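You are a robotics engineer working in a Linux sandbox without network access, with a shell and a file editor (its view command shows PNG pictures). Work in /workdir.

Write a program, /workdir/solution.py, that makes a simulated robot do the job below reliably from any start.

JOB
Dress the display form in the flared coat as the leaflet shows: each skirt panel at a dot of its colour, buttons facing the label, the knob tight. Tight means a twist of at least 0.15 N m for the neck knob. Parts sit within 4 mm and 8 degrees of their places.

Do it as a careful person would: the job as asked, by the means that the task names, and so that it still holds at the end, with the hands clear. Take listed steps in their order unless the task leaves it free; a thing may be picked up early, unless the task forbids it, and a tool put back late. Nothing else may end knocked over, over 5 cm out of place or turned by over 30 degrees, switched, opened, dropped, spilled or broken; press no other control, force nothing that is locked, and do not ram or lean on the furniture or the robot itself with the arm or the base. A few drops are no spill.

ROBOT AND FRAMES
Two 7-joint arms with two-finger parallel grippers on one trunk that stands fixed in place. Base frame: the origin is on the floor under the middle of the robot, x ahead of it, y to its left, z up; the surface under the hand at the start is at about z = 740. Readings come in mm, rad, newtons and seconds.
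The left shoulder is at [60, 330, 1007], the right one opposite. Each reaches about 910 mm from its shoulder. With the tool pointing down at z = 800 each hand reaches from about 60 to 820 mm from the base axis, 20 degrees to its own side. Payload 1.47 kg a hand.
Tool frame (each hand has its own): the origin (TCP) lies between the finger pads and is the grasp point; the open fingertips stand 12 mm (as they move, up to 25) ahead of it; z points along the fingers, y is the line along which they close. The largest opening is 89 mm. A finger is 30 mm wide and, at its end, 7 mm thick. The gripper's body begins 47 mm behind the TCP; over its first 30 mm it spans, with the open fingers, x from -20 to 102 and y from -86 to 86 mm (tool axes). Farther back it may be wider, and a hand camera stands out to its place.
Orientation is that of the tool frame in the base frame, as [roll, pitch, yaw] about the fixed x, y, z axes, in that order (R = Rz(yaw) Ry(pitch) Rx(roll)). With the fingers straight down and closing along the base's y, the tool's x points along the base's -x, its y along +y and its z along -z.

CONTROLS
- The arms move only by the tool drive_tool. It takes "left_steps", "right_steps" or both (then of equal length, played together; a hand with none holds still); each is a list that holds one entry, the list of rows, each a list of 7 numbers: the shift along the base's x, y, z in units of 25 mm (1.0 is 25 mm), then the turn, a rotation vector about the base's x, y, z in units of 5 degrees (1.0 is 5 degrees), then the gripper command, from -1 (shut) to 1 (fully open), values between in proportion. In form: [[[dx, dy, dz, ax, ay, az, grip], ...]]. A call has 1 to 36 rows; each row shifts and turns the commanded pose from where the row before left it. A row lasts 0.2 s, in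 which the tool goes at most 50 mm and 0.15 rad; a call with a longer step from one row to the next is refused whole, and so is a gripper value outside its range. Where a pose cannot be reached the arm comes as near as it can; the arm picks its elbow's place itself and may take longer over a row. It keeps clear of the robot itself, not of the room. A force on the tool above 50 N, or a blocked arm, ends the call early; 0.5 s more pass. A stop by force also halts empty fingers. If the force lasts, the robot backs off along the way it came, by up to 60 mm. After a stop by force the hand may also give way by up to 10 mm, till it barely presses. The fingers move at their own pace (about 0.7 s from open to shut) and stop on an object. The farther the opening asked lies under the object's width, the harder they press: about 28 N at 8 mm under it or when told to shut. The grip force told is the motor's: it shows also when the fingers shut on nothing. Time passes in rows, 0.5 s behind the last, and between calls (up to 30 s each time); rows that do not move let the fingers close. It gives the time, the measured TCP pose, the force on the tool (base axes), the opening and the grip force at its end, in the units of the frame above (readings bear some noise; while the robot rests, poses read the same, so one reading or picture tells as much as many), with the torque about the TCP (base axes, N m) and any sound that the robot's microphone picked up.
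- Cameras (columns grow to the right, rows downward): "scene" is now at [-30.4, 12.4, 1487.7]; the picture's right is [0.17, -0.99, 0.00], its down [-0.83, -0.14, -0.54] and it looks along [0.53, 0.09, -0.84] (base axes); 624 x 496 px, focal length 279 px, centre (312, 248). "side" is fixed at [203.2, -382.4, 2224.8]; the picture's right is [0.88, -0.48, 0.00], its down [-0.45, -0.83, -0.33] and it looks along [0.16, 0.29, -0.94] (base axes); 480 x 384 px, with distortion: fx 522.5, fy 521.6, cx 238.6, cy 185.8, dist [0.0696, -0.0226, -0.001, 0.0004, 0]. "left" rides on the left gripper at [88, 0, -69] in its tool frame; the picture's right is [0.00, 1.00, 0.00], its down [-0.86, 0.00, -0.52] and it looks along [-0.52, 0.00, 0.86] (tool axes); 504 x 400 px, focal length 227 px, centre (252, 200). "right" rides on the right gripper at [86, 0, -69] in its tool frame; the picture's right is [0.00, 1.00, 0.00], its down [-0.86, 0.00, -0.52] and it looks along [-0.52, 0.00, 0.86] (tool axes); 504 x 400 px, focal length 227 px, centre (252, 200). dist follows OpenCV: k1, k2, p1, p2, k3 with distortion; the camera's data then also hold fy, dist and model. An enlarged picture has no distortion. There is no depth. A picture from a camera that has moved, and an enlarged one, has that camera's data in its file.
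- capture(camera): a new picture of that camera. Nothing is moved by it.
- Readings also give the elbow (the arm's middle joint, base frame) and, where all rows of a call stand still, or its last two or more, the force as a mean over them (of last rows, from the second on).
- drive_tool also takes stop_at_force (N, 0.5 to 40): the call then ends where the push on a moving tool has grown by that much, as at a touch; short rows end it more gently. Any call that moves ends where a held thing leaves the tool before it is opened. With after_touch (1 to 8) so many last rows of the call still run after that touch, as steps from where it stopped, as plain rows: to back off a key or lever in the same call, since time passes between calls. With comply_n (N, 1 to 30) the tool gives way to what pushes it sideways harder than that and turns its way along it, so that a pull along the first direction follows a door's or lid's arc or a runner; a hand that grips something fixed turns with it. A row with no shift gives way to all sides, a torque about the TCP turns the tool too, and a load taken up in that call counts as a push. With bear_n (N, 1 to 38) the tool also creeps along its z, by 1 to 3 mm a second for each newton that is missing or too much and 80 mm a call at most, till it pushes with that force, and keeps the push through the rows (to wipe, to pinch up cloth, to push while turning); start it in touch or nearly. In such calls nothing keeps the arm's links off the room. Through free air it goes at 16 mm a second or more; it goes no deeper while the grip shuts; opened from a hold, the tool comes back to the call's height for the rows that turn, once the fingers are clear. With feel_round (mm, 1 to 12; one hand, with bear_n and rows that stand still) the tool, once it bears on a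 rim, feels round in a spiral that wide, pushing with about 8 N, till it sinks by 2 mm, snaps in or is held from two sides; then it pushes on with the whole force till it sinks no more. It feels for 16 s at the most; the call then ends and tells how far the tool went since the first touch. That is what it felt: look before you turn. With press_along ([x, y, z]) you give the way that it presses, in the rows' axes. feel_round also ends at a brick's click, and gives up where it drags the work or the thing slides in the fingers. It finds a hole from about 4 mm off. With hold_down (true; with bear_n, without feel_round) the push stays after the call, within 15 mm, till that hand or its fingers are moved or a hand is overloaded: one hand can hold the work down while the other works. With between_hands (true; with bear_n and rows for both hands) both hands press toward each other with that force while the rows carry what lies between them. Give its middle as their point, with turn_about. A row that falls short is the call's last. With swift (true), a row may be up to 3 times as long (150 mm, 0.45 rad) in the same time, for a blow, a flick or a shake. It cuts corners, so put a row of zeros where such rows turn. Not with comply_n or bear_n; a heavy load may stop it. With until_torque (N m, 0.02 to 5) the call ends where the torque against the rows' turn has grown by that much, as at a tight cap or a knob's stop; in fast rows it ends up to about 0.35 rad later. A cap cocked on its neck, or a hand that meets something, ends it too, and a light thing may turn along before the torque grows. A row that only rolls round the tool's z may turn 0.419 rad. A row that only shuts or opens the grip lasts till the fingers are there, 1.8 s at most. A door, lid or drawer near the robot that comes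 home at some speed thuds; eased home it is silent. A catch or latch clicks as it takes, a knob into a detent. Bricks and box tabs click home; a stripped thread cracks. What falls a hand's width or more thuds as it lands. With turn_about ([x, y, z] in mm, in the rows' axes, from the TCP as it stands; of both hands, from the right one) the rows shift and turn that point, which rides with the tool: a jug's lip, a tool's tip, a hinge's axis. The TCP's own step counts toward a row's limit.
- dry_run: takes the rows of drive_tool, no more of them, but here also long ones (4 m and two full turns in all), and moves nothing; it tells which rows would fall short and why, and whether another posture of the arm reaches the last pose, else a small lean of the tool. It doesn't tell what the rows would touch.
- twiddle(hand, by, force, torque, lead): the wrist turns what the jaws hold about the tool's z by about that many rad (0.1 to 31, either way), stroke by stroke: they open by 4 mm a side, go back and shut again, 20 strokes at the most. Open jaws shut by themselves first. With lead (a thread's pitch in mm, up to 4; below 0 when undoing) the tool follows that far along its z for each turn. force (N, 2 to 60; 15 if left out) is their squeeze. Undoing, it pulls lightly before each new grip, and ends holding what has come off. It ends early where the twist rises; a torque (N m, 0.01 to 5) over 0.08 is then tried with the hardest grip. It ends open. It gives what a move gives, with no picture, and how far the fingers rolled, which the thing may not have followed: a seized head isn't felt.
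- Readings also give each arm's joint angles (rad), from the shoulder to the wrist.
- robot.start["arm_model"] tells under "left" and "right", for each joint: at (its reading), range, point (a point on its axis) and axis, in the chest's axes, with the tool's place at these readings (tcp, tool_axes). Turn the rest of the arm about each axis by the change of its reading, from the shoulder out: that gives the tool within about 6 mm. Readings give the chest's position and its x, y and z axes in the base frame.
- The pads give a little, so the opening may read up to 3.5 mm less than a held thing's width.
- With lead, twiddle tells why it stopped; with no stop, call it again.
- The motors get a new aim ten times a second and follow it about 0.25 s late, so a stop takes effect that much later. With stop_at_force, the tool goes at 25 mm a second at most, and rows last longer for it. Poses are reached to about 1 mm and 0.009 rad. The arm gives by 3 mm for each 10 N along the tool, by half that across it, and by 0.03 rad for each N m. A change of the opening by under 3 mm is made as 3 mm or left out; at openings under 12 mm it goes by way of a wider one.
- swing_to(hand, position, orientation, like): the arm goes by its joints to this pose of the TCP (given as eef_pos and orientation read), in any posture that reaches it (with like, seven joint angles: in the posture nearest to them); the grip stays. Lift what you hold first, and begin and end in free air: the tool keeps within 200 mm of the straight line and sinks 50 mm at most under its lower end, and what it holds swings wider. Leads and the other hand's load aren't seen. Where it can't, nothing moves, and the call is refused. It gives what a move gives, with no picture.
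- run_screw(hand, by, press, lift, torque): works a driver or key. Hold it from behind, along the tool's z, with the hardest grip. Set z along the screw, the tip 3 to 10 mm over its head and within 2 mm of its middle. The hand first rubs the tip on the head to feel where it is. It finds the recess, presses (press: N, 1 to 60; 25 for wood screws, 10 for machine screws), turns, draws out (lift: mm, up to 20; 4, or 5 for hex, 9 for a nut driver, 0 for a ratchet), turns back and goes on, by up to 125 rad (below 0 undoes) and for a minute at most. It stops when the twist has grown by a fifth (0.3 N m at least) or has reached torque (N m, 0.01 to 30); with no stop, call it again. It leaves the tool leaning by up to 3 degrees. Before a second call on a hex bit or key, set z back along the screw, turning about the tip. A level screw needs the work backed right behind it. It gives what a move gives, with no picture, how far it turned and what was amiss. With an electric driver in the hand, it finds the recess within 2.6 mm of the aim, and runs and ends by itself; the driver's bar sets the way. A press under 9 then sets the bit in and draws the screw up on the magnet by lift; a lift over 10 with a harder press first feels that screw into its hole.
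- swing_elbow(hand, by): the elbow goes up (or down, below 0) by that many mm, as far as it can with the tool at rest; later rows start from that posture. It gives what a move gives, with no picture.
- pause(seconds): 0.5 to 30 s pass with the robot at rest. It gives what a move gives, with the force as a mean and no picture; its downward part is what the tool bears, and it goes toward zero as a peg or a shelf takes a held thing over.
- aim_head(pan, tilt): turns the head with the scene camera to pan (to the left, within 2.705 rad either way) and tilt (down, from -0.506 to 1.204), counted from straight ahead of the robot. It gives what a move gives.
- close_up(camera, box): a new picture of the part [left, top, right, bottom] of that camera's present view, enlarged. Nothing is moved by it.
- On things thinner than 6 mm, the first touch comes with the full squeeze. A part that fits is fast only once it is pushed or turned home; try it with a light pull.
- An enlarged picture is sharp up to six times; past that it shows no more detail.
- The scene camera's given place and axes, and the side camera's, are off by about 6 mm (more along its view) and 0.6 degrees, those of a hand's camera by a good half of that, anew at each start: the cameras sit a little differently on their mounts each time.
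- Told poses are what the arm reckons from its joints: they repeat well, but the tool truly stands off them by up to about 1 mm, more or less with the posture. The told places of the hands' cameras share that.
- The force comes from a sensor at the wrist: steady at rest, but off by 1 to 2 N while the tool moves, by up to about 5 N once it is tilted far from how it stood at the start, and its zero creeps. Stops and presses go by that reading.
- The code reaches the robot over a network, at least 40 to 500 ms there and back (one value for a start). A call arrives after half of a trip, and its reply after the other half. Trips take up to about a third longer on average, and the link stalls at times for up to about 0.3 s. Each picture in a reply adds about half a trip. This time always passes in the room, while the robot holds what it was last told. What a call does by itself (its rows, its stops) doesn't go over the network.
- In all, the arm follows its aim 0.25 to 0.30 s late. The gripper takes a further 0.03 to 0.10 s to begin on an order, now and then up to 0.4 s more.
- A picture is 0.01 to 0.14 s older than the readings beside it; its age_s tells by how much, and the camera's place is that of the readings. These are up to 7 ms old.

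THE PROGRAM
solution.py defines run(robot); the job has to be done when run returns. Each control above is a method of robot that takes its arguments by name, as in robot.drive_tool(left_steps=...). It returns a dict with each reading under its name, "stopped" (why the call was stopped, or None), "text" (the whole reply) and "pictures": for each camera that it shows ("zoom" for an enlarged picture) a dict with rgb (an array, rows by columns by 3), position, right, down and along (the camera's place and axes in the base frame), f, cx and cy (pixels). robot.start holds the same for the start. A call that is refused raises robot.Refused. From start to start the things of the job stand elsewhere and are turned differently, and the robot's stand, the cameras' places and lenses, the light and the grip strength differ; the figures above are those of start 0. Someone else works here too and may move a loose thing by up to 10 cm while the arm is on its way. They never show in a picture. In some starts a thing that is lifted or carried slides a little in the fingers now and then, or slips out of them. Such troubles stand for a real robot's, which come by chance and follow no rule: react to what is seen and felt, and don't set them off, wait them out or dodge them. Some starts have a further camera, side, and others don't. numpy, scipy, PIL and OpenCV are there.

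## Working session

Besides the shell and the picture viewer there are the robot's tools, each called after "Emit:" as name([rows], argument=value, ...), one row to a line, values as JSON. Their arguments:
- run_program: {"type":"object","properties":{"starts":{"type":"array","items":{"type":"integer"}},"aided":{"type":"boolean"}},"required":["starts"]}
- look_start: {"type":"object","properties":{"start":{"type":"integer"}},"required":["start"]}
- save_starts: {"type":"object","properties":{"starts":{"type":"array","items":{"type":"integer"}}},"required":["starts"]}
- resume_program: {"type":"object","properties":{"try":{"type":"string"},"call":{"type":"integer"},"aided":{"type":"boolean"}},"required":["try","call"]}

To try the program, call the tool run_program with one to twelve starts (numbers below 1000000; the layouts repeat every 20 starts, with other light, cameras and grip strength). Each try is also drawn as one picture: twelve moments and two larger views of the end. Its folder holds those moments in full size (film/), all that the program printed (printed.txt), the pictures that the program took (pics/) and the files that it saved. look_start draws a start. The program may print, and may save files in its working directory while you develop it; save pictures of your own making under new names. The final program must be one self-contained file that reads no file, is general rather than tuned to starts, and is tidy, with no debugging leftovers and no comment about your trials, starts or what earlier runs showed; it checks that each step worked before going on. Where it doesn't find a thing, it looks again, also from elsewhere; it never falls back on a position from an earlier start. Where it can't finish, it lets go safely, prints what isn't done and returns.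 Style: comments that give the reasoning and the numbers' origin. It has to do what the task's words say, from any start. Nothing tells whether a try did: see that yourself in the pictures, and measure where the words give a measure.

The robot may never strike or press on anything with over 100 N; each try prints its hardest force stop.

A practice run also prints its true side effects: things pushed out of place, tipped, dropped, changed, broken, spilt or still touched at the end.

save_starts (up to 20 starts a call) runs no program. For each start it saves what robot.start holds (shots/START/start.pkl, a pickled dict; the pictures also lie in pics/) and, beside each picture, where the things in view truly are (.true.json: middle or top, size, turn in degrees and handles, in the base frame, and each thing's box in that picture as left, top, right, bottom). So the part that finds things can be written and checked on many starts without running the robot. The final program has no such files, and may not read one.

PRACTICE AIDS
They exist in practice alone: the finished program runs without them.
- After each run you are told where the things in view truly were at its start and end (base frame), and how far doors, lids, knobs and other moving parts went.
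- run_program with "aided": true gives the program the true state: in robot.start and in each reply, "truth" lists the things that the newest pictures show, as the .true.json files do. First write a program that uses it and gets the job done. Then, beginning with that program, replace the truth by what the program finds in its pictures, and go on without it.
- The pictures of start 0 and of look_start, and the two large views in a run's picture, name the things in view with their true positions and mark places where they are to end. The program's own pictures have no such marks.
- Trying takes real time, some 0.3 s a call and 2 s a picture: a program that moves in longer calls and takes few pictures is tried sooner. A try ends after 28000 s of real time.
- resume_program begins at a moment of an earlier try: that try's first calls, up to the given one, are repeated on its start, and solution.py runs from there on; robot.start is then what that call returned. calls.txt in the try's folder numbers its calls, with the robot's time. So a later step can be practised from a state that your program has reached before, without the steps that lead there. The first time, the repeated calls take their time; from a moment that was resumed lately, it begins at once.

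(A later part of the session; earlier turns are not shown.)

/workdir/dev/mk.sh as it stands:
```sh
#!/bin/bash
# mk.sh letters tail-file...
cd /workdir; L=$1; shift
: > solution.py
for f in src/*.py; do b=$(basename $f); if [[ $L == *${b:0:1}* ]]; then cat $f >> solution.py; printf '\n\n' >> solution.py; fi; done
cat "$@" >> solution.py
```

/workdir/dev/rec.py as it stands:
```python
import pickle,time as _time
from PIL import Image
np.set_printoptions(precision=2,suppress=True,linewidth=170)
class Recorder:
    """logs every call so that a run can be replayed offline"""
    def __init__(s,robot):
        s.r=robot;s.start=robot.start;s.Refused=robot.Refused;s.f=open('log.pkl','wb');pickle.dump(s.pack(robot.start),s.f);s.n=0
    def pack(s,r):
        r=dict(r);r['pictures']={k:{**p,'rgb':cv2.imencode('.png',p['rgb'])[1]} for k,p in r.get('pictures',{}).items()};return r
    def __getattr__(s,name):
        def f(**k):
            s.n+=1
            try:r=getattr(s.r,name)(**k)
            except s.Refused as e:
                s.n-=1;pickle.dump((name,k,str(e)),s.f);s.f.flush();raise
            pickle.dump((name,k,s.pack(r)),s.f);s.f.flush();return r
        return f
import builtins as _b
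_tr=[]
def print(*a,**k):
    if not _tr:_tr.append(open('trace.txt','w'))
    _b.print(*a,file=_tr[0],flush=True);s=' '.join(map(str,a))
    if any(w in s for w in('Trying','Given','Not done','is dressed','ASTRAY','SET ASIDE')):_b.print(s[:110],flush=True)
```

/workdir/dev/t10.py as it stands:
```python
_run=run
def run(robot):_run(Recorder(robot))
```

```bash
cd /workdir && cat src/g_*
```

```text
# ---------------------------------------------------------------------------------------------
# Handling
# ---------------------------------------------------------------------------------------------

# A place in the coat: the pose T in the axes of the thing that bears it.
Seat = namedtuple("Seat", "base T")

# The way out of a seat, in its axes: first to just above the pin, post or slot, then to free air.
WAYS = {**dict.fromkeys(PANELS.values(), ((0, 0, 12), (22, 0, 32))), BELT: ((0, 0, 132), (0, 0, 155)),
        BODICE: ((0, 0, 120), (0, 0, 142)), SLEEVE: ((0, 0, 24), (25, 0, 44)), COLLAR: ((0, 0, 21), (0, 0, 58)),
        DISC: ((0, 0, 20), (0, 0, 45)), KNOB: ((0, 0, 12), (0, 0, 30))}
# A panel is offered with its hem 5 mm out, so that the tab lands first and the hem then swings in.
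OFFERS = dict.fromkeys(PANELS.values(), turn(Y, -2.5 * DEG))
NUDGED = (0.7, 0.7, 0.4, 0.001, 0.001, 0.004)   # the form from one picture to the next
# Pins and slots catch within about 1.5 mm. If the aim by sight has missed, the next ones lie round it.
AIMS = ((0, 0), (1.2, 0), (-1.2, 0), (0, 1.2), (0, -1.2))
FORM_WEIGHT = 13.5  # N, as the wrist feels it
GIVE = 0.5          # mm that the outstretched arm gives for each N
PITCH = 1.0         # of the stud's thread
TIGHT = 0.24        # N m: the 0.15 asked for, with room for the sensor's error; the form's weight holds more


class Astray(Failed):
    """A thing is not where it was thought to be."""

    def __init__(self, thing):
        super().__init__(f"the {thing.kind.name} has gone astray")
        self.thing = thing


def in_hand(kind):
    """How far a thing may slide and pivot between the pads. The belt is seen face on, where its tilt
    hardly shows, so one fit may change that only a little."""
    return np.array((2.0, 0.8, 2.0) + ((0.015,) * 3 if kind is BELT else (0.04, 0.1, 0.04)))


def misfit(kind, T, goal):
    """How far a thing at T is from the goal: mm at its origin or its middle, and the angle."""
    d = inv(goal) @ T
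    points = np.array([np.zeros(3), kind.middle])
    angle = np.arccos(np.clip(d[2, 2], -1, 1)) if kind.period == 0 else np.linalg.norm(rotvec(d))
    return np.linalg.norm(apply(d, points) - points, axis=1).max(), angle


class Dresser:
    def __init__(self, robot):
        self.rig = Rig(robot)
        self.world = World(self.rig)
        self.grip, self.missed = None, []       # the grip in use, and those that have failed

    # --- looking

    def views(self, arm, points, margin=15.0):
        """Pictures of these points from the hand's camera and, unless the arm hides them, the head's."""
        w = self.world
        eye = w.scene_camera.T[:3, 3]
        free = w.blockers()[-1].shape.hides(points, eye).mean() < 0.7
        return [w.photo(camera, points, margin) for camera in ([arm, None] if free else [arm])]

    def refit(self, thing, views, sigma, frame, guesses=(), good=0.8):
        """Fits a thing where it should be, and if that is poor, from other guesses (poses in frame's axes)."""
        links = [k for view in views for k in view.links] + (thing.carrier.links if thing.carrier else [])

        def restore(T, poses):
            for link, link_pose in zip(links, poses):
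                link.T = link_pose
            thing.put(T, thing.carrier)

        start, first, best = thing.T, [k.T for k in links], (-1,)
        for guess in (None, np.eye(4), *guesses):
            restore(start if guess is None else frame @ guess @ inv(frame) @ start, first)
            thing.loosen(sigma, frame)
            if guess is not None:
                slide(views[0], thing, thing.own[0], 10)
                thing.own[0].prior = thing.own[0].T
                for view in views[1:]:
                    slide(view, thing, view.links[0], 6)
            best = max(best, (self.world.merit(thing, views, 3), thing.T, [k.T for k in links]), key=lambda b: b[0])
            if best[0] > good:
                break
        if best[0] < 0.6 and len(views) == 2:       # the arm may hide more from the head than it should
            restore(start, first)
            return self.refit(thing, views[:1], sigma, frame, guesses, good)
        restore(*best[1:])
        if thing.kind is BODICE:        # only the colour of the placket tells its front from its back
            front = sum(self.world.colour_share(thing, view) for view in views)
            thing.put(best[1] @ turn(Z, np.pi), thing.carrier)
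            if sum(self.world.colour_share(thing, view) for view in views) < front + 0.08:
                thing.put(best[1], thing.carrier)
        return best[0]

    def check_hold(self, arm, thing, views=None):
        """Makes sure that the hand still holds the thing and, given pictures, measures how."""
        if not arm.holds:
            raise Astray(thing)
        if views:
            pivots = [turn(Y, a * DEG) for a in (10, -10, 20, -20, 32, -32, 45, -45)]
            if self.refit(thing, views, in_hand(thing.kind), arm.tool @ shift(z=20), pivots) < 0.5:
                raise Failed(f"the {thing.kind.name} is not to be made out in the hand")
            self.note_load(arm, thing)

    @staticmethod
    def note_load(arm, thing):
        points = apply(inv(arm.tool) @ thing.T, thing.kind.hull)
        arm.load = np.column_stack([points, np.full(len(points), 2.0)])

    def measure_coat(self, views, *also, but=None):
        """Fits the form with all that is on it, together with these things, which the caller has loosened.
        What the cameras' places are off by then drops out of the one's pose relative to the other."""
        form = self.world.form
        coat = [t for t in self.world.things if t.rides(form) and t not in (*also, but)]
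        start = form.T
        for doubt in (2.5, 8, 25):
            form.put(upright(form.T))
            form.loosen(np.multiply(NUDGED, np.array([doubt / 2.5] * 2 + [1, 1, 1, doubt / 2.5]) ** 1.5), form.T)
            if doubt > 10:
                slide(views[-1], form, form.own[0], doubt)
            pairs = [(view, t) for t in coat + list(also) for view in views]
            shares, counts = np.array(fit(pairs, min(doubt, 6))[:len(views) * len(coat)]).T
            if shares @ counts > 0.6 * counts.sum() > 20:
                return
        form.put(start)
        raise Astray(form)

    # --- where things are taken and left

    @staticmethod
    def targets(kind, seats):
        stops = []
        for seat in seats:
            for T in variants(kind, seat.T):
                offer = OFFERS.get(kind, np.eye(4))
                way = [seat.base.T @ T @ shift(*p) @ offer for p in WAYS[kind]]
                stops.append(Stop(seat.base.T @ T @ offer, way, None, Seat(seat.base, T)))
        return stops

    @staticmethod
    def sources(thing):
        stops = []
        for T in variants(thing.kind, thing.T):
            if thing.seat is None:
                way = [shift(z=45) @ T]
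            else:
                seat = thing.seat.base.T @ thing.seat.T
                way = [pose(apply(seat, p), T[:3, :3]) for p in WAYS[thing.kind]]
            stops.append(Stop(T, way, thing))
        return stops

    # --- the moves

    def reach(self, station):
        """Goes to a thing, looks once more, and brings the open fingers round it. Tells whether they are."""
        w, arm, grip, stop = self.world, station.arm, station.grip, station.stop
        thing = stop.thing
        thing.put(stop.T, thing.carrier)
        w.park(arm.other)
        arm.grip(grip.opening)
        arm.swing(station.q_back, w.obstacles())
        views = self.views(arm, thing.corners)
        level = thing.seat is None and w.beyond_mat(thing.middle) < -thing.kind.radius
        if thing is w.form:
            self.measure_coat(views)
        elif self.refit(thing, views, RESTING if level else TIPPED, pose(thing.middle)) < 0.6:
            self.missed.append(id(grip.T))      # if it is there after all, it will be seen from elsewhere
            thing.put(stop.T, thing.carrier)
            raise Astray(thing)
        elif (sunk := w.sunk(thing.kind, thing.T, 6)) > 2:      # one picture tells the distance poorly
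            thing.put(w.raised(thing.kind, thing.T, sunk - 1, views[0].T[:3, 3]), thing.carrier)
        if max(misfit(thing.kind, thing.T, stop.T) / np.array([4, 4 * DEG])) > 1:
            return False
        if thing.kind.period == 0:
            thing.put(pose(thing.T[:3, 3], axes(thing.T[:3, 2], stop.T[:3, 0])), thing.carrier)
        tool = thing.T @ grip.T
        if arm.move(tool @ shift(z=-15), stop_at_force=6) and not arm.move(tool, speed=10, stop_at_force=3):
            arm.move(arm.tool @ shift(z=-0.7))
        if gap(arm.tool, tool)[0] < 3:
            return True
        self.missed.append(id(grip.T))
        arm.move(tool @ station.back)
        return False

    def clasp(self, station):
        """Goes to a thing and grips it. Tells whether it holds it."""
        arm, grip, thing = station.arm, station.grip, station.stop.thing
        if not self.reach(station):
            return False
        if not -4 < arm.grip(grip.width - 9) - grip.width < 1.5 + 0.1 * grip.width:
            self.missed.append(id(grip.T))
            self.release(station, thing, thing.carrier)
            return False
        self.grip, thing.seat, thing.rested = grip, None, thing.T
        thing.put(arm.tool @ inv(grip.T), arm)
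        self.note_load(arm, thing)
        return True

    def lift(self, station):
        arm, stop = station.arm, station.stop
        way = [T @ inv(stop.T) @ arm.tool for T in stop.way]
        arm.move(way[0], speed=25, stop_at_force=20)
        self.check_hold(arm, stop.thing)
        if way[1:]:
            arm.move(*way[1:], speed=70)

    @staticmethod
    def release(station, thing, carrier=None):
        arm = station.arm
        thing.put(thing.T, carrier)
        arm.load = np.zeros((0, 4))
        arm.grip(station.grip.opening)
        arm.move(arm.aim @ station.back, speed=50)

    def sight(self, arm, thing, seat):
        """Measures the held thing and its seat in the same pictures. Gives the tool's pose in the thing's axes."""
        goal = seat.base.T @ seat.T
        self.check_hold(arm, thing)
        views = self.views(arm, np.vstack([thing.corners, apply(goal @ inv(thing.T), thing.corners)]), 25)
        self.check_hold(arm, thing, views)
        if seat.base is not self.world.form:
            seat.base.loosen(SETTLED)
        self.measure_coat(views, thing.loosen(in_hand(thing.kind) / 2, arm.tool @ shift(z=20)))
        return inv(thing.T) @ arm.tool

    def insert(self, station, thing):
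        """Lines a held thing up over its seat by sight and lowers it. Tells whether it is home."""
        arm, seat, kind = station.arm, station.stop.tag, thing.kind
        offer, ((_, _, hover), outside) = OFFERS.get(kind, np.eye(4)), WAYS[kind]

        def at(*offset):
            return seat.base.T @ seat.T @ shift(*offset) @ offer

        hold = self.sight(arm, thing, seat)
        if max(gap(hold, station.grip.T) / np.array([6, 8 * DEG])) > 1:
            return False
        for aim in AIMS:
            for speed in (50, 15, 15, 15):
                if not arm.move(at(*aim, hover) @ hold, speed=speed, stop_at_force=5):
                    arm.move(at(*outside) @ hold, speed=25, stop_at_force=12)
                    raise Astray(self.world.form)       # nothing should be in the way so far out
                hold = self.sight(arm, thing, seat)
                miss = inv(at(*aim, hover)) @ thing.T
                if np.linalg.norm(miss[:2, 3]) < 1.0 and misfit(kind, miss, np.eye(4))[1] < 1.2 * DEG:
                    break
            # Slowly till it has entered; the stop at a touch comes 0.25 s late.
            entered = max(0.7, hover - 35)
            if arm.move(at(*aim, hover) @ hold, at(*aim, entered) @ hold, speed=6, stop_at_force=3) and entered > 1:
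                if arm.move(at(*aim, 8) @ hold, speed=20, stop_at_force=5):
                    arm.move(at(*aim, 0.7) @ hold, speed=6, stop_at_force=3)
            hold = self.sight(arm, thing, seat)
            height = (inv(at()) @ thing.T)[2, 3]
            if 2.5 < height < hover - 9:        # it has entered, and only rubs
                arm.move(shift(z=0.7 - height) @ arm.tool, speed=12, stop_at_force=9)
                hold = self.sight(arm, thing, seat)
            # It drops the last bit when the fingers open, but the knob stays on the start of its thread.
            home = at(0, 0, np.clip(height, 0, 4 if kind is KNOB else 2))
            if max(misfit(kind, thing.T, home) / np.array([3, 6 * DEG])) < 1:
                return True
            arm.move(shift(z=at(0, 0, hover)[2, 3] - thing.T[2, 3]) @ arm.tool, speed=25, stop_at_force=12)
            hold = self.sight(arm, thing, seat)
        arm.move(at(*outside) @ hold, speed=50, stop_at_force=8)
        return False

    def lay_down(self, station, thing):
        arm, stop = station.arm, station.stop
        arm.swing(station.q_out, self.world.obstacles())
        self.check_hold(arm, thing, self.views(arm, thing.corners))
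        hold = inv(thing.T) @ arm.tool
        if max(gap(hold, station.grip.T) / np.array([6, 8 * DEG])) < 1:
            arm.move(shift(z=6) @ stop.T @ hold, stop_at_force=6)
            arm.move(shift(z=-2) @ stop.T @ hold, speed=8, stop_at_force=3)
            self.check_hold(arm, thing)
            self.release(station, thing)
            if thing.kind.lying(stop.T)[2, :3] @ stop.T[2, :3] < 0.99:     # it was let go to tip over
                raise Astray(thing)

    def screw(self, station, knob):
        """Turns the knob, which is between the fingers, down the stud. It is tight once the wrist has
        felt the twist rise with the knob on the disc; higher up, that means that it has caught askew."""
        arm, form, tight = station.arm, self.world.form, False
        knob.put(knob.T, form)
        for _ in range(8):
            start = arm.tool[2, 3]
            stopped = self.rig.call("twiddle", hand=arm.name, by=31, lead=PITCH, torque=TIGHT)["stopped"]
            arm.aim, arm.order, arm.load = arm.tool, arm.width, np.zeros((0, 4))
            knob.put(shift(z=arm.tool[2, 3] - start) @ knob.T, form)
            self.inspect(arm, knob)
            height = (inv(form.T @ knob.seat.T) @ knob.T)[2, 3]
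            if stopped and "twist" in stopped:
                tight = height < 2
                if tight:
                    break
                self.rig.call("twiddle", hand=arm.name, by=-2 * np.pi, lead=-PITCH, force=40)
                arm.aim, arm.order = arm.tool, arm.width
                arm.grip(station.grip.opening)
            centred = pose(apply(knob.T, (0, 0, station.grip.T[2, 3])), axes(-Z, arm.tool[:3, 0]))
            arm.move(centred, speed=10, stop_at_force=5)
        self.release(station, knob, form)
        knob.sits = self.inspect(arm, knob) and tight

    def off_seat(self, thing, views):
        """Measures a thing on the form. Gives the share that it uses of the 4 mm and 8 degrees allowed."""
        self.measure_coat(views, but=thing)
        seat, start = thing.seat.base.T @ thing.seat.T, thing.T
        # A free fit can slide along the line of sight, onto the edges beside the thing's own. It counts
        # only where it explains the pictures better than a fit that stays near the seat.
        thing.put(seat, thing.carrier)
        merit, near = self.world.merit(thing.loosen((0.7, 0.012), seat), views, 1.2), thing.T
        thing.put(start, thing.carrier)
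        free = self.refit(thing, views, (1.5, 0.03), start, [inv(start) @ seat], good=1)
        if max(merit, free) < 0.5:
            raise Astray(thing)
        if merit > free - 0.03:
            thing.put(near, thing.carrier)
        thing.loosen(SETTLED, thing.T)
        return max(misfit(thing.kind, thing.T, thing.seat.base.T @ thing.seat.T) / np.array([4, 8 * DEG]))

    def inspect(self, arm, thing):
        return self.off_seat(thing, self.views(arm, thing.corners, 25)) < 0.75

    def review(self, kinds):
        """Looks at the coat from both sides and from the front, since the hand may have pushed one part
        while it set the next. A part that no picture shows well keeps its last measure."""
        w, views = self.world, []
        things = [t for t in w.things if t.kind in kinds and t.sits]
        corners = np.vstack([t.corners for t in things])
        for arm in w.arms:
            w.park(arm.other)
            directions = [heading(arm.side * a * DEG, e * DEG) for a in (90, 110, 135, 160) for e in (55, 40)]
            if w.vantage(arm, corners.mean(0), 280, directions):
                views.append(w.photo(arm, corners, 20))
        w.park(w.arms[-1])
        views.append(w.photo(None, corners, 20))
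        self.measure_coat(views)
        for thing in things:
            good = [view for view in views if len(view.outline(thing)[0]) > 30]
            thing.sits = not good or self.off_seat(thing, good) < 0.9

    def haul(self, station):
        """Takes the form along its way, hanging by its post just clear of the mat. The pads can barely
        hold its weight. Where it has slid down the hand rises again before the next step, for if it
        drags, the post wrenches the jaws open."""
        arm, form, way = station.arm, station.stop.thing, station.stop.way
        unloaded, width, ground, risen = arm.reading("contact_force")[2], arm.width, form.T[2, 3], 0
        for A, B in zip(way[:1] + way, way):
            lacking = FORM_WEIGHT - (unloaded - arm.reading("contact_force")[2])
            rise = GIVE * lacking + 1.5 if lacking > 1.5 else 0
            if risen + rise > 28 or abs(arm.width - width) > 1.5:
                break
            risen += rise
            arm.move(shift(z=rise) @ B @ inv(A) @ arm.tool, speed=70, trim=True)
        arm.move(shift(z=-risen) @ arm.tool, speed=8, trim=True, stop_at_force=FORM_WEIGHT - 2)
        self.release(station, form)
        form.put(shift(z=ground - form.T[2, 3]) @ form.T)

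    def move_form(self, angle, position):
        """Turns the form by the angle and brings it to the position, in as many strokes as the wrist needs."""
        w, form = self.world, self.world.form
        for _ in range(8):
            start, planner = form.T, Planner(w, FORM)
            step = (position - start[:3, 3]) * [1, 1, 0]
            if abs(angle) < 3 * DEG and np.linalg.norm(step) < 4:
                return
            for share in (1, 0.67, 0.5, 0.34, 0.2):
                count = int(share * max(abs(angle) / (20 * DEG), np.linalg.norm(step) / 20)) + 2
                way = [pose(t * step + 6 * Z) @ start @ turn(Z, t * angle) for t in np.linspace(0, share, count)]
                stops, obstacles = [Stop(start, way, form)], w.obstacles(but=form)
                stations = [s for arm in w.arms for grip in self.grips(FORM) for s in planner.stations(arm, grip, stops)
                            if arm.follow(s.q_out, [way[-1] @ grip.T @ s.back], obstacles, Arm.REST) is not None]
                if stations:
                    break
            else:
                raise Failed("the form's post is out of reach")
            station = min(stations, key=lambda s: s.cost + s.grip.cost)
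            if self.clasp(station):
                self.haul(station)
            w.find_form_again(0)
            angle -= share * angle / 2 + wrap(yaw_of(form.T) - yaw_of(start) - share * angle / 2)
        raise Failed("the form cannot be turned")
```

```bash
cd /workdir && cat src/h_*
```

```text
# ---------------------------------------------------------------------------------------------
# The job
# ---------------------------------------------------------------------------------------------

KIT = {PANELS[RED]: 5, PANELS[PALE]: 5, BELT: 1, BODICE: 1, SLEEVE: 2, COLLAR: 1, DISC: 1, KNOB: 1}
# The leaflet's order. The coat is looked over after each stage, while its parts can still be set right.
STAGES = [(PANELS[RED],), tuple(PANELS.values()), (BELT, BODICE, SLEEVE), (SLEEVE, COLLAR, DISC, KNOB)]
HANDY = 6.0         # a plan that costs more is weighed against turning the form or laying the thing elsewhere


def pin_seat(form, face):
    return Seat(form, turn(Z, face * FACE) @ shift(19.5, 0, WAIST))


class Job(Dresser):
    def __init__(self, robot):
        super().__init__(robot)
        self.home = None        # where the form is to stand
        self.offers = 0         # how often what is in the hand may still be offered to its seat
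        self.meant = None       # where it was meant to go

    def grips(self, kind):
        """A grip that has failed is tried less readily."""
        return [grip._replace(cost=grip.cost + 1.5 * self.missed.count(id(grip.T))) for grip in GRIPS[kind]]

    def seats(self, kind):
        """Each part lies on the one before: 2 mm of tabs, 12 of belt, the bodice's 82.8 to the shoulders
        and 99.8 to the top of the neck, 8.9 of disc."""
        w = self.world
        if kind in PANELS.values():
            return [pin_seat(w.form, face) for face in w.faces[kind.main]]
        if kind is SLEEVE:
            return [Seat(w.of(BODICE)[0], turn(Z, side * np.pi / 2) @ shift(30, 0, 82.8)) for side in (1, -1)]
        if kind is COLLAR:
            return [Seat(w.of(BODICE)[0], shift(z=82.8))]
        return [Seat(w.form, shift(z=WAIST + {BELT: 2, BODICE: 14, DISC: 113.8, KNOB: 122.7}[kind]))]

    def free(self, kind):
        """The seats for this kind that nothing sits in yet."""
        taken = [t.seat.T[:3, 3] for t in self.world.of(kind) if t.sits]
        return [seat for seat in self.seats(kind) if not any(np.allclose(seat.T[:3, 3], p) for p in taken)]

    def loose(self, kind):
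        """Where each thing of this kind that is still to go on can be taken. One that hangs badly comes
        first, and so does one that has strayed, since it may lie on top of the others."""
        things = [t for t in self.world.of(kind) if not t.sits]
        return [self.sources(t) for t in [t for t in things if t.seat or t.strayed] or things]

    def better_turn(self, kind, cost):
        """A turn of the form after which the next panel costs clearly less than now, or None. Of those,
        the one that brings most open faces within easy reach, and if it can, the label back to the front."""
        w, form = self.world, self.world.form
        start, things, costs, options = form.T, w.things, {}, []
        form.put(self.home)
        w.things = [t for t in things if t.carrier is not form]     # each face's cost, as if it were bare
        for panel in PANELS.values():
            planner, sources = Planner(w, panel), sum(self.loose(panel), [])
            faces = [self.targets(panel, [pin_seat(form, k)]) for k in range(10)]
            plans = [planner.transfer(sources or face, face, GRIPS[panel]) for face in faces]
            costs[panel] = [plan.cost if plan else 99 for plan in plans]
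        form.put(start)
        w.things = things
        for k in range(10):
            now, then = ([costs[panel][(round(yaw_of(seat.T) / FACE) + k) % 10] for seat in self.free(panel)]
                         for panel in (kind, PANELS[PALE]))
            angle = wrap(yaw_of(self.home) + k * FACE - yaw_of(start))
            if abs(angle) > FACE / 2 and min(now) + 2 < cost:
                options.append((np.minimum(now, 10).sum() + 0.3 * np.minimum(then, 10).sum() + 0.3 * abs(angle) + 4 * (k > 0), angle))
        return min(options)[1] if options else None

    def free_spots(self, kind):
        """Spots on the mat that are as clear of everything as can be had, and near the arms."""
        w, chosen = self.world, []
        x, y = w.mat_half - kind.radius - 10
        spots = np.array([apply(w.mat, (u, v, 0)) for u in np.linspace(-x, x, 9) for v in np.linspace(-y, y, 25)])
        others = [t.distance for t in w.things if not any(map(t.rides, w.arms))]
        room = clearance(np.column_stack([spots + 12 * Z, np.full(len(spots), kind.radius)])[:, None], others)
        cost = np.hypot(spots[:, 0] - 430, 0.5 * (np.abs(spots[:, 1]) - 120)) + 6 * np.clip(40 - room, 0, None)
        for p in spots[np.argsort(cost)]:
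            if len(chosen) < 4 and all(np.linalg.norm(p - c) > 110 for c in chosen):
                chosen.append(p)
        return chosen

    def places(self, thing):
        """Places to lay a thing down: the way up that it came in the kit, tilted so that it tips over, or
        else the way up that it lay. Each has a cost, which holds if no way is known from there to the seat."""
        kind, obstacles = thing.kind, self.world.obstacles(but=thing)[2:]
        rests, spots, lay = [(kind.rests[0], 14)], self.free_spots(kind), kind.lying(thing.rested)
        rests += [(lay, 25)] * (lay is not kind.rests[0])
        rests += [(T, 6 + i) for i, T in enumerate(kind.tips) if kind.lying(T) is not lay]
        for rest, cost in rests:
            for p in spots:
                poses = [pose(p) @ turn(Z, a * DEG) @ rest for a in range(0, 360, 45)]
                hull = np.column_stack([kind.hull, np.zeros(len(kind.hull))])
                around = [Stop(U, [shift(z=45) @ U]) for U in poses if clearance(placed(hull, U), obstacles) > 10]
                for stops in [around] if kind.period == 0 else [[stop] for stop in around]:
                    yield stops, cost

    def relay(self, planner, thing, targets, first_leg):
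        """The cheapest first leg to a place from which the thing can go to its seat, with the cost of both."""
        best = None
        for count, (stops, cost) in enumerate(self.places(thing)):
            if first := first_leg(stops):
                second = planner.transfer(stops, targets, GRIPS[thing.kind])
                cost = first.cost + 2 + (second.cost if second else cost)
                best = first._replace(cost=cost) if best is None or cost < best.cost else best
            if best and best.cost < HANDY + count / 8:
                break
        return best

    def fetch(self, kind):
        """Takes up the next thing. The one that is hardest to bring goes first, while it has most choice."""
        planner, grips = Planner(self.world, kind), self.grips(kind)
        targets, loose = self.targets(kind, self.free(kind)), self.loose(kind)
        plans = [planner.transfer(sources, targets, grips) for sources in loose]
        if kind is SLEEVE and len(loose) == 2:      # each must leave the other a shoulder that it can get to
            plans = min(([planner.transfer(sources, [target], grips) for sources, target in zip(loose, order)]
                         for order in (targets, targets[::-1])), key=lambda pair: sum(p.cost if p else 50 for p in pair))
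        plans = [plan for plan in plans if plan]
        plan = max((p for p in plans if p.cost < HANDY), key=lambda p: p.cost, default=None)
        if plan is None:
            plan = min(plans, key=lambda p: p.cost, default=None)
            cost = plan.cost if plan else 50
            if kind in PANELS.values() and (angle := self.better_turn(kind, cost)) is not None:
                return self.move_form(angle, self.home[:3, 3])
            other = self.relay(planner, loose[0][0].thing, targets, lambda stops: planner.transfer(loose[0], stops, grips))
            plan = other if other and other.cost < cost else plan
        if plan is None:
            raise Astray(loose[0][0].thing)     # it may not lie as it seemed to
        self.offers, self.meant = 2 if plan.leave.stop.tag else 0, plan.leave.stop.T[:3, 3]
        thing = plan.take.stop.thing
        if kind is KNOB and thing.seat:
            if self.reach(plan.take):
                self.screw(plan.take, thing)
        elif self.clasp(plan.take):
            self.lift(plan.take)

    def deliver(self, thing):
        """Puts a held thing on the form or, if it cannot go there as it is held, lays it down."""
        w, arm, kind, planner = self.world, thing.carrier, thing.kind, Planner(self.world, thing.kind)
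        self.check_hold(arm, thing)
        self.check_hold(arm, thing, self.views(arm, thing.corners))
        # A way that was just within reach for the grip as planned serves for a grip very like it.
        held, targets = self.grip._replace(T=inv(thing.T) @ arm.tool), self.targets(kind, self.free(kind))
        grips = [held, self.grip] if max(gap(held.T, self.grip.T) / np.array([4, 6 * DEG])) < 1 else [held]

        def delivery(stops):
            return next(filter(None, (planner.delivery(arm, grip, stops) for grip in grips)), None)

        meant = [stop for stop in targets if np.linalg.norm(stop.T[:3, 3] - self.meant) < 5]
        station = self.offers and (delivery(meant) or delivery(targets))
        if not station:
            station = self.relay(planner, thing, targets, delivery)
            if station is None:
                raise Failed(f"there is no place to lay down the {kind.name}")
            return self.lay_down(station, thing)
        self.offers -= 1
        seat, slipped = station.stop.tag, False
        arm.swing(station.q_out, w.obstacles())
        try:
            if not self.insert(station, thing):
                return self.missed.append(id(self.grip.T))
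        except Astray as trouble:
            if trouble.thing is not thing:
                raise
            slipped = True      # perhaps into its seat: the look that follows tells
            thing.put(seat.base.T @ seat.T, arm)
        thing.seat = seat
        if kind is KNOB and not slipped:
            self.screw(station, thing)
        else:
            self.release(station, thing, w.form)
            thing.sits = self.inspect(arm, thing) and kind is not KNOB

    # --- when something has gone wrong

    def held(self):
        return next((t for t in self.world.things if t.carrier in self.world.arms), None)

    def back_off(self, arm):
        """Draws a hand that is close to something back along its fingers."""
        if arm.room(arm.q[None], self.world.obstacles())[0] < 15:
            arm.move(arm.tool @ shift(z=-50), speed=40, stop_at_force=10)

    def set_aside(self, thing):
        """Lowers what the hand holds onto a free spot till it touches, however it hangs, and lets go."""
        w, arm, kind = self.world, thing.carrier, thing.kind
        if not arm.holds:
            return
        obstacles, options = w.obstacles(), []
        for spot in self.free_spots(kind):
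            for yaw in range(0, 360, 45):
                low = pose(spot + (tip(arm.width) + 2) * Z, axes(-Z, heading(yaw * DEG)))
                if clearance(placed(hand_balls(OPEN), shift(z=5) @ low), obstacles) > 0:
                    high = shift(z=2 * kind.radius + 15) @ low
                    options += [(cost, q, low) for q, cost in arm.best_postures(high, obstacles, arm.q)
                                if arm.follow(q, [low], obstacles, arm.other.q) is not None]
        if not options:
            raise Failed(f"there is no room to put down the {kind.name}")
        _, q, low = min(options, key=lambda o: o[0])
        arm.swing(q, obstacles)
        arm.move(low, speed=15, stop_at_force=2.5)
        thing.put(thing.T)
        arm.load = np.zeros((0, 4))
        arm.grip(arm.width + 25)
        arm.move(shift(z=2 * kind.radius) @ arm.tool, speed=50)

    def find_again(self, thing):
        """Someone has moved a thing, or it has slipped from the hand, perhaps back to where it came from."""
        w, last = self.world, thing.T
        for arm in w.arms:
            if thing.carrier is arm:
                arm.load, last = np.zeros((0, 4)), thing.rested
                arm.grip(self.grip.opening)
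                thing.put(thing.T)
        if thing is not w.form:
            w.things.remove(thing)
        for arm in w.arms:
            self.back_off(arm)
        if thing is w.form:
            return w.find_form_again(100)
        found = w.look_at(thing.kind, [last])
        if not found and thing.kind.stances and np.linalg.norm((thing.middle - w.form.middle)[:2]) < 190:
            found = w.look_at(thing.kind, w.leaning(thing.kind, thing.middle))
        if found:
            w.things.append(found)
        elif w.search([thing.kind], thing.middle):
            raise Failed(f"the {thing.kind.name} is not to be found again")
        w.things[-1].strayed = gap(w.things[-1].T, last)[0] > 8

    def persist(self, step, done, tries):
        """Repeats a step till it is done, and makes good what goes wrong on the way."""
        failures = 0
        for _ in range(tries):
            try:
                if done():
                    return
                step()
            except Astray as trouble:
                print(f"Looking again: {trouble}.")
                self.find_again(trouble.thing)
            except Failed as trouble:
                print(f"Trying again: {trouble}.")
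                failures += 1
                for arm in self.world.arms:
                    self.back_off(arm)
                if failures % 2 == 0 and (thing := self.held()):
                    self.set_aside(thing)
                    self.find_again(thing)
        if not done():
            raise Failed("it does not come right")

    # --- the whole

    def fill(self, kind):
        self.persist(lambda: self.deliver(self.held()) if self.held() else self.fetch(kind),
                     lambda: not self.free(kind), 12 + 5 * KIT[kind])

    def working_place(self):
        """The knob is turned with the fingers straight down, and so an arm reaches 640 mm from its shoulder.
        A form that stands farther off is brought nearer, if it can be, by less than 5 cm."""
        w, start = self.world, self.world.form.T
        rim = np.column_stack([ring(100, -8), np.zeros(32)])
        others = [t.distance for t in w.things if t is not w.form]

        def cost(step):
            reach = min(np.linalg.norm((start[:3, 3] + step - arm.shoulder)[:2]) for arm in w.arms)
            room, way = clearance(placed(rim, pose(step) @ start), others), np.linalg.norm(step)
            return (max(0, reach - 605) + 20 * max(0, reach - 636) + 0.5 * way + 20 * (way > 0)
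                    + 5 * max(0, way - 45) + 5 * max(0, 25 - room) + 1000 * (room < 3))

        return pose(min((d * heading(a * DEG) for d in range(0, 90, 3) for a in range(100, 261, 5)), key=cost)) @ start

    def look_round(self):
        """Surveys the table. If that fails, it begins afresh with the head turned another way."""
        for pan, tilt in ((0.0, 0.9), (0.2, 1.05)):
            try:
                return self.world.survey()
            except Failed as trouble:
                print(f"Looking again: {trouble}.")
            self.finish()
            self.rig.call("aim_head", pan=pan, tilt=tilt)
            self.rig.call("capture", camera="scene")
            self.world = World(self.rig)
        self.world.survey()

    def work(self):
        self.look_round()
        w = self.world
        self.home = self.working_place()
        for kinds in STAGES:
            if kinds[0] in (PANELS[RED], BELT):
                self.persist(lambda: self.move_form(wrap(yaw_of(self.home) - yaw_of(w.form.T)), self.home[:3, 3]),
                             lambda: max(gap(w.form.T, self.home) / np.array([5, 3 * DEG])) < 1, 3)
            for _ in range(3):
                for kind in kinds:
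                    self.fill(kind)
                try:
                    self.review(kinds)
                except Astray as trouble:
                    self.find_again(trouble.thing)
                if not any(map(self.free, kinds)):
                    break
            else:
                raise Failed("the parts do not stay in their places")

    def finish(self):
        """Puts down what is still held and takes the hands clear."""
        if thing := self.held():
            self.set_aside(thing)
        for arm in self.world.arms:
            self.back_off(arm)
            self.world.park(arm)


def run(robot):
    job = Job(robot)
    for part in (job.work, job.finish):
        try:
            part()
        except (Failed, robot.Refused) as trouble:
            print(f"Given up: {trouble}.")
    counts = {kind.name: count - sum(t.sits for t in job.world.of(kind)) for kind, count in KIT.items()}
    left = ", ".join(f"{count} x {name}" for name, count in counts.items() if count)
    print(f"Not done: {left}." if left else "The form is dressed and the knob is tight.")
```

```bash
cd /workdir && dev/mk.sh abcdefgh dev/rec.py dev/dbg.py dev/t10.py && python3 -c "import ast;ast.parse(open('solution.py').read())" && wc -l solution.py
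```

```text
2609 solution.py
```

Emit:
run_program(starts=[155,149,157,141,145,147])

```text
start 155: the program ran to its end; ended at 1745 s after 736 calls; force stops 0; side effects: none; picture: runs/036_start155/film.png
truly, at the start (base frame, mm): skirt panel middle [408.0, 273.0, 755.0], turned 180.0 degrees; skirt panel middle [474.0, 273.0, 755.0], turned 180.0 degrees; skirt panel middle [540.0, 273.0, 755.0], turned 180.0 degrees; skirt panel middle [606.0, 273.0, 755.0], turned 180.0 degrees; skirt panel middle [672.0, 273.0, 755.0], turned 180.0 degrees; skirt panel middle [408.0, -153.0, 755.0], turned 0.0 degrees; skirt panel middle [474.0, -153.0, 755.0], turned 0.0 degrees; skirt panel middle [540.0, -153.0, 755.0], turned 0.0 degrees; skirt panel middle [606.0, -153.0, 755.0], turned 0.0 degrees; skirt panel middle [672.0, -153.0, 755.0], turned 0.0 degrees; coat sleeve middle [620.0, 457.0, 816.0], turned 90.0 degrees; coat sleeve middle [620.0, 393.0, 816.0], turned -90.0 degrees; waist belt middle [417.0, -348.0, 755.0], turned 16.0 degrees; coat bodice middle [792.0, 435.0, 767.0], turned 96.0 degrees; stand collar middle [675.0, -352.0, 755.0], turned 2.0 degrees; neck disc middle [617.0, -371.0, 753.0], turned 135.0 degrees
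truly, at the end (base frame, mm): skirt panel middle [543.0, 113.0, 830.0], turned -162.0 degrees; skirt panel middle [601.0, 94.0, 830.0], turned 126.0 degrees; skirt panel middle [544.0, 13.0, 830.0], turned -18.0 degrees; skirt panel middle [602.0, 32.0, 830.0], turned 54.0 degrees; skirt panel middle [507.0, 63.0, 830.0], turned -90.0 degrees; skirt panel middle [517.0, 33.0, 830.0], turned -54.0 degrees; skirt panel middle [576.0, 13.0, 830.0], turned 18.0 degrees; skirt panel middle [576.0, 113.0, 830.0], turned 162.0 degrees; skirt panel middle [612.0, 63.0, 830.0], turned 90.0 degrees; skirt panel middle [517.0, 94.0, 830.0], turned -126.0 degrees; coat sleeve middle [559.0, 113.0, 941.0], turned 90.0 degrees; coat sleeve middle [560.0, 14.0, 941.0], turned -90.0 degrees; waist belt middle [559.0, 63.0, 898.0], turned 19.0 degrees; coat bodice middle [560.0, 63.0, 954.0], turned -90.0 degrees; stand collar middle [559.0, 64.0, 993.0], turned 30.0 degrees; neck disc middle [559.0, 62.0, 1008.0], turned -145.0 degrees
[451 976s] ASTRAY bodice [792. 436. 768.] None
Trying again: the left arm's swing ended early: stopped (left hand): the held thing left the tool; the command
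[466 1069s] ASTRAY bodice [599. 244. 927.] left
[529 1244s] ASTRAY bodice [ 429. -125.  799.] None
The form is dressed and the knob is tight.

start 149: the program ran to its end; ended at 1458 s after 706 calls; force stops 0; side effects: none; picture: runs/036_start149/film.png
truly, at the start (base frame, mm): skirt panel middle [458.0, 273.0, 755.0], turned 180.0 degrees; skirt panel middle [524.0, 273.0, 755.0], turned 180.0 degrees; skirt panel middle [590.0, 273.0, 755.0], turned 180.0 degrees; skirt panel middle [656.0, 273.0, 755.0], turned 180.0 degrees; skirt panel middle [722.0, 273.0, 755.0], turned 180.0 degrees; skirt panel middle [458.0, -153.0, 755.0], turned 0.0 degrees; skirt panel middle [524.0, -153.0, 755.0], turned 0.0 degrees; skirt panel middle [590.0, -153.0, 755.0], turned 0.0 degrees; skirt panel middle [656.0, -153.0, 755.0], turned 0.0 degrees; skirt panel middle [722.0, -153.0, 755.0], turned 0.0 degrees; coat sleeve middle [670.0, 457.0, 816.0], turned 90.0 degrees; coat sleeve middle [670.0, 393.0, 816.0], turned -90.0 degrees; waist belt middle [756.0, -389.0, 752.0], turned -99.0 degrees; coat bodice middle [837.0, 369.0, 767.0], turned -99.0 degrees; stand collar middle [505.0, -385.0, 753.0], turned -98.0 degrees; neck disc middle [527.0, -305.0, 753.0], turned -50.0 degrees
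truly, at the end (base frame, mm): skirt panel middle [653.0, 27.0, 830.0], turned 54.0 degrees; skirt panel middle [652.0, 90.0, 830.0], turned 126.0 degrees; skirt panel middle [593.0, 9.0, 830.0], turned -18.0 degrees; skirt panel middle [557.0, 58.0, 830.0], turned -90.0 degrees; skirt panel middle [594.0, 109.0, 830.0], turned -162.0 degrees; skirt panel middle [663.0, 58.0, 830.0], turned 90.0 degrees; skirt panel middle [627.0, 109.0, 830.0], turned 162.0 degrees; skirt panel middle [568.0, 90.0, 830.0], turned -126.0 degrees; skirt panel middle [568.0, 28.0, 830.0], turned -54.0 degrees; skirt panel middle [627.0, 9.0, 830.0], turned 18.0 degrees; coat sleeve middle [609.0, 108.0, 941.0], turned 91.0 degrees; coat sleeve middle [610.0, 9.0, 941.0], turned -89.0 degrees; waist belt middle [610.0, 59.0, 898.0], turned -34.0 degrees; coat bodice middle [610.0, 58.0, 954.0], turned -89.0 degrees; stand collar middle [610.0, 58.0, 993.0], turned -75.0 degrees; neck disc middle [609.0, 58.0, 1008.0], turned -18.0 degrees
[470 922s] ASTRAY bodice [ 479. -126.  776.] None
The form is dressed and the knob is tight.

start 157: the program ran to its end; ended at 1371 s after 678 calls; force stops 0; side effects: none; picture: runs/036_start157/film.png
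truly, at the start (base frame, mm): skirt panel middle [508.0, 223.0, 755.0], turned 180.0 degrees; skirt panel middle [574.0, 223.0, 755.0], turned 180.0 degrees; skirt panel middle [640.0, 223.0, 755.0], turned 180.0 degrees; skirt panel middle [706.0, 223.0, 755.0], turned 180.0 degrees; skirt panel middle [772.0, 223.0, 755.0], turned 180.0 degrees; skirt panel middle [508.0, -203.0, 755.0], turned 0.0 degrees; skirt panel middle [574.0, -203.0, 755.0], turned 0.0 degrees; skirt panel middle [640.0, -203.0, 755.0], turned 0.0 degrees; skirt panel middle [706.0, -203.0, 755.0], turned 0.0 degrees; skirt panel middle [772.0, -203.0, 755.0], turned 0.0 degrees; coat sleeve middle [720.0, 407.0, 816.0], turned 90.0 degrees; coat sleeve middle [720.0, 343.0, 816.0], turned -90.0 degrees; waist belt middle [694.0, -400.0, 755.0], turned 23.0 degrees; coat bodice middle [651.0, 409.0, 799.0], turned 101.0 degrees; stand collar middle [477.0, -86.0, 755.0], turned -57.0 degrees; neck disc middle [616.0, -406.0, 753.0], turned 81.0 degrees
truly, at the end (base frame, mm): skirt panel middle [659.0, -7.0, 830.0], turned 54.0 degrees; skirt panel middle [600.0, -26.0, 830.0], turned -18.0 degrees; skirt panel middle [659.0, 55.0, 830.0], turned 126.0 degrees; skirt panel middle [564.0, 25.0, 830.0], turned -90.0 degrees; skirt panel middle [600.0, 75.0, 830.0], turned -162.0 degrees; skirt panel middle [633.0, 75.0, 830.0], turned 162.0 degrees; skirt panel middle [573.0, 55.0, 830.0], turned -126.0 degrees; skirt panel middle [669.0, 25.0, 830.0], turned 90.0 degrees; skirt panel middle [574.0, -6.0, 830.0], turned -54.0 degrees; skirt panel middle [632.0, -26.0, 830.0], turned 18.0 degrees; coat sleeve middle [617.0, 73.0, 941.0], turned 90.0 degrees; coat sleeve middle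 [617.0, -26.0, 941.0], turned -90.0 degrees; waist belt middle [617.0, 24.0, 898.0], turned 56.0 degrees; coat bodice middle [617.0, 24.0, 954.0], turned -90.0 degrees; stand collar middle [617.0, 23.0, 993.0], turned -55.0 degrees; neck disc middle [617.0, 24.0, 1008.0], turned 146.0 degrees
The form is dressed and the knob is tight.

start 141: the program ran to its end; ended at 1361 s after 677 calls; force stops 0; side effects: none; picture: runs/036_start141/film.png
truly, at the start (base frame, mm): skirt panel middle [508.0, 373.0, 755.0], turned 180.0 degrees; skirt panel middle [574.0, 373.0, 755.0], turned 180.0 degrees; skirt panel middle [640.0, 373.0, 755.0], turned 180.0 degrees; skirt panel middle [706.0, 373.0, 755.0], turned 180.0 degrees; skirt panel middle [772.0, 373.0, 755.0], turned 180.0 degrees; skirt panel middle [508.0, -53.0, 755.0], turned 0.0 degrees; skirt panel middle [574.0, -53.0, 755.0], turned 0.0 degrees; skirt panel middle [640.0, -53.0, 755.0], turned 0.0 degrees; skirt panel middle [706.0, -53.0, 755.0], turned 0.0 degrees; skirt panel middle [772.0, -53.0, 755.0], turned 0.0 degrees; coat sleeve middle [720.0, 557.0, 816.0], turned 90.0 degrees; coat sleeve middle [720.0, 493.0, 816.0], turned -90.0 degrees; waist belt middle [483.0, -233.0, 755.0], turned -106.0 degrees; coat bodice middle [814.0, 567.0, 799.0], turned -150.0 degrees; stand collar middle [663.0, -267.0, 755.0], turned -9.0 degrees; neck disc middle [644.0, -207.0, 753.0], turned -115.0 degrees
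truly, at the end (base frame, mm): skirt panel middle [644.0, 110.0, 830.0], turned -18.0 degrees; skirt panel middle [703.0, 191.0, 830.0], turned 126.0 degrees; skirt panel middle [608.0, 161.0, 830.0], turned -90.0 degrees; skirt panel middle [703.0, 130.0, 830.0], turned 54.0 degrees; skirt panel middle [644.0, 210.0, 830.0], turned -162.0 degrees; skirt panel middle [676.0, 110.0, 830.0], turned 18.0 degrees; skirt panel middle [677.0, 210.0, 830.0], turned 162.0 degrees; skirt panel middle [618.0, 191.0, 830.0], turned -126.0 degrees; skirt panel middle [618.0, 130.0, 830.0], turned -54.0 degrees; skirt panel middle [713.0, 160.0, 830.0], turned 90.0 degrees; coat sleeve middle [661.0, 209.0, 941.0], turned 89.0 degrees; coat sleeve middle [660.0, 111.0, 941.0], turned -91.0 degrees; waist belt middle [662.0, 159.0, 898.0], turned -137.0 degrees; coat bodice middle [661.0, 160.0, 954.0], turned -91.0 degrees; stand collar middle [661.0, 160.0, 993.0], turned -42.0 degrees; neck disc middle [661.0, 160.0, 1008.0], turned 2.0 degrees
The form is dressed and the knob is tight.

start 145: the program ran to its end; ended at 1328 s after 662 calls; force stops 0; side effects: none; picture: runs/036_start145/film.png
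truly, at the start (base frame, mm): skirt panel middle [358.0, 273.0, 755.0], turned 180.0 degrees; skirt panel middle [424.0, 273.0, 755.0], turned 180.0 degrees; skirt panel middle [490.0, 273.0, 755.0], turned 180.0 degrees; skirt panel middle [556.0, 273.0, 755.0], turned 180.0 degrees; skirt panel middle [622.0, 273.0, 755.0], turned 180.0 degrees; skirt panel middle [358.0, -153.0, 755.0], turned 0.0 degrees; skirt panel middle [424.0, -153.0, 755.0], turned 0.0 degrees; skirt panel middle [490.0, -153.0, 755.0], turned 0.0 degrees; skirt panel middle [556.0, -153.0, 755.0], turned 0.0 degrees; skirt panel middle [622.0, -153.0, 755.0], turned 0.0 degrees; coat sleeve middle [570.0, 457.0, 816.0], turned 90.0 degrees; coat sleeve middle [570.0, 393.0, 816.0], turned -90.0 degrees; waist belt middle [320.0, -16.0, 755.0], turned 135.0 degrees; coat bodice middle [414.0, 542.0, 790.0], turned 107.0 degrees; stand collar middle [507.0, -297.0, 755.0], turned -64.0 degrees; neck disc middle [487.0, -385.0, 751.0], turned -158.0 degrees
truly, at the end (base frame, mm): skirt panel middle [494.0, 110.0, 830.0], turned -162.0 degrees; skirt panel middle [458.0, 60.0, 830.0], turned -90.0 degrees; skirt panel middle [493.0, 10.0, 830.0], turned -18.0 degrees; skirt panel middle [552.0, 91.0, 830.0], turned 126.0 degrees; skirt panel middle [552.0, 28.0, 830.0], turned 54.0 degrees; skirt panel middle [467.0, 29.0, 830.0], turned -54.0 degrees; skirt panel middle [525.0, 9.0, 830.0], turned 18.0 degrees; skirt panel middle [526.0, 110.0, 830.0], turned 162.0 degrees; skirt panel middle [467.0, 90.0, 830.0], turned -126.0 degrees; skirt panel middle [562.0, 60.0, 830.0], turned 90.0 degrees; coat sleeve middle [511.0, 110.0, 941.0], turned 90.0 degrees; coat sleeve middle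 [510.0, 11.0, 941.0], turned -90.0 degrees; waist belt middle [509.0, 60.0, 898.0], turned 109.0 degrees; coat bodice middle [510.0, 60.0, 954.0], turned -90.0 degrees; stand collar middle [511.0, 60.0, 993.0], turned -35.0 degrees; neck disc middle [511.0, 60.0, 1008.0], turned -59.0 degrees
The form is dressed and the knob is tight.

start 147: the program ran to its end; ended at 1345 s after 659 calls; force stops 0; side effects: none; picture: runs/036_start147/film.png
truly, at the start (base frame, mm): skirt panel middle [308.0, 273.0, 755.0], turned 180.0 degrees; skirt panel middle [374.0, 273.0, 755.0], turned 180.0 degrees; skirt panel middle [440.0, 273.0, 755.0], turned 180.0 degrees; skirt panel middle [506.0, 273.0, 755.0], turned 180.0 degrees; skirt panel middle [572.0, 273.0, 755.0], turned 180.0 degrees; skirt panel middle [308.0, -153.0, 755.0], turned 0.0 degrees; skirt panel middle [374.0, -153.0, 755.0], turned 0.0 degrees; skirt panel middle [440.0, -153.0, 755.0], turned 0.0 degrees; skirt panel middle [506.0, -153.0, 755.0], turned 0.0 degrees; skirt panel middle [572.0, -153.0, 755.0], turned 0.0 degrees; coat sleeve middle [520.0, 457.0, 816.0], turned 90.0 degrees; coat sleeve middle [520.0, 393.0, 816.0], turned -90.0 degrees; waist belt middle [284.0, -331.0, 755.0], turned -40.0 degrees; coat bodice middle [407.0, 532.0, 794.0], turned -56.0 degrees; stand collar middle [361.0, -321.0, 755.0], turned -11.0 degrees; neck disc middle [464.0, -350.0, 753.0], turned 174.0 degrees
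truly, at the end (base frame, mm): skirt panel middle [408.0, 60.0, 830.0], turned -90.0 degrees; skirt panel middle [444.0, 110.0, 830.0], turned -162.0 degrees; skirt panel middle [503.0, 90.0, 830.0], turned 126.0 degrees; skirt panel middle [443.0, 9.0, 830.0], turned -18.0 degrees; skirt panel middle [503.0, 28.0, 830.0], turned 54.0 degrees; skirt panel middle [418.0, 29.0, 830.0], turned -54.0 degrees; skirt panel middle [476.0, 110.0, 830.0], turned 162.0 degrees; skirt panel middle [476.0, 10.0, 830.0], turned 18.0 degrees; skirt panel middle [418.0, 90.0, 830.0], turned -126.0 degrees; skirt panel middle [513.0, 59.0, 830.0], turned 90.0 degrees; coat sleeve middle [461.0, 109.0, 941.0], turned 89.0 degrees; coat sleeve middle [460.0, 10.0, 941.0], turned -91.0 degrees; waist belt middle [461.0, 59.0, 898.0], turned -71.0 degrees; coat bodice middle [461.0, 60.0, 954.0], turned -91.0 degrees; stand collar middle [461.0, 59.0, 993.0], turned -132.0 degrees; neck disc middle [461.0, 60.0, 1008.0], turned -122.0 degrees
[599 1117s] ASTRAY knob [ 531. -339.  807.] right
The form is dressed and the knob is tight.
```

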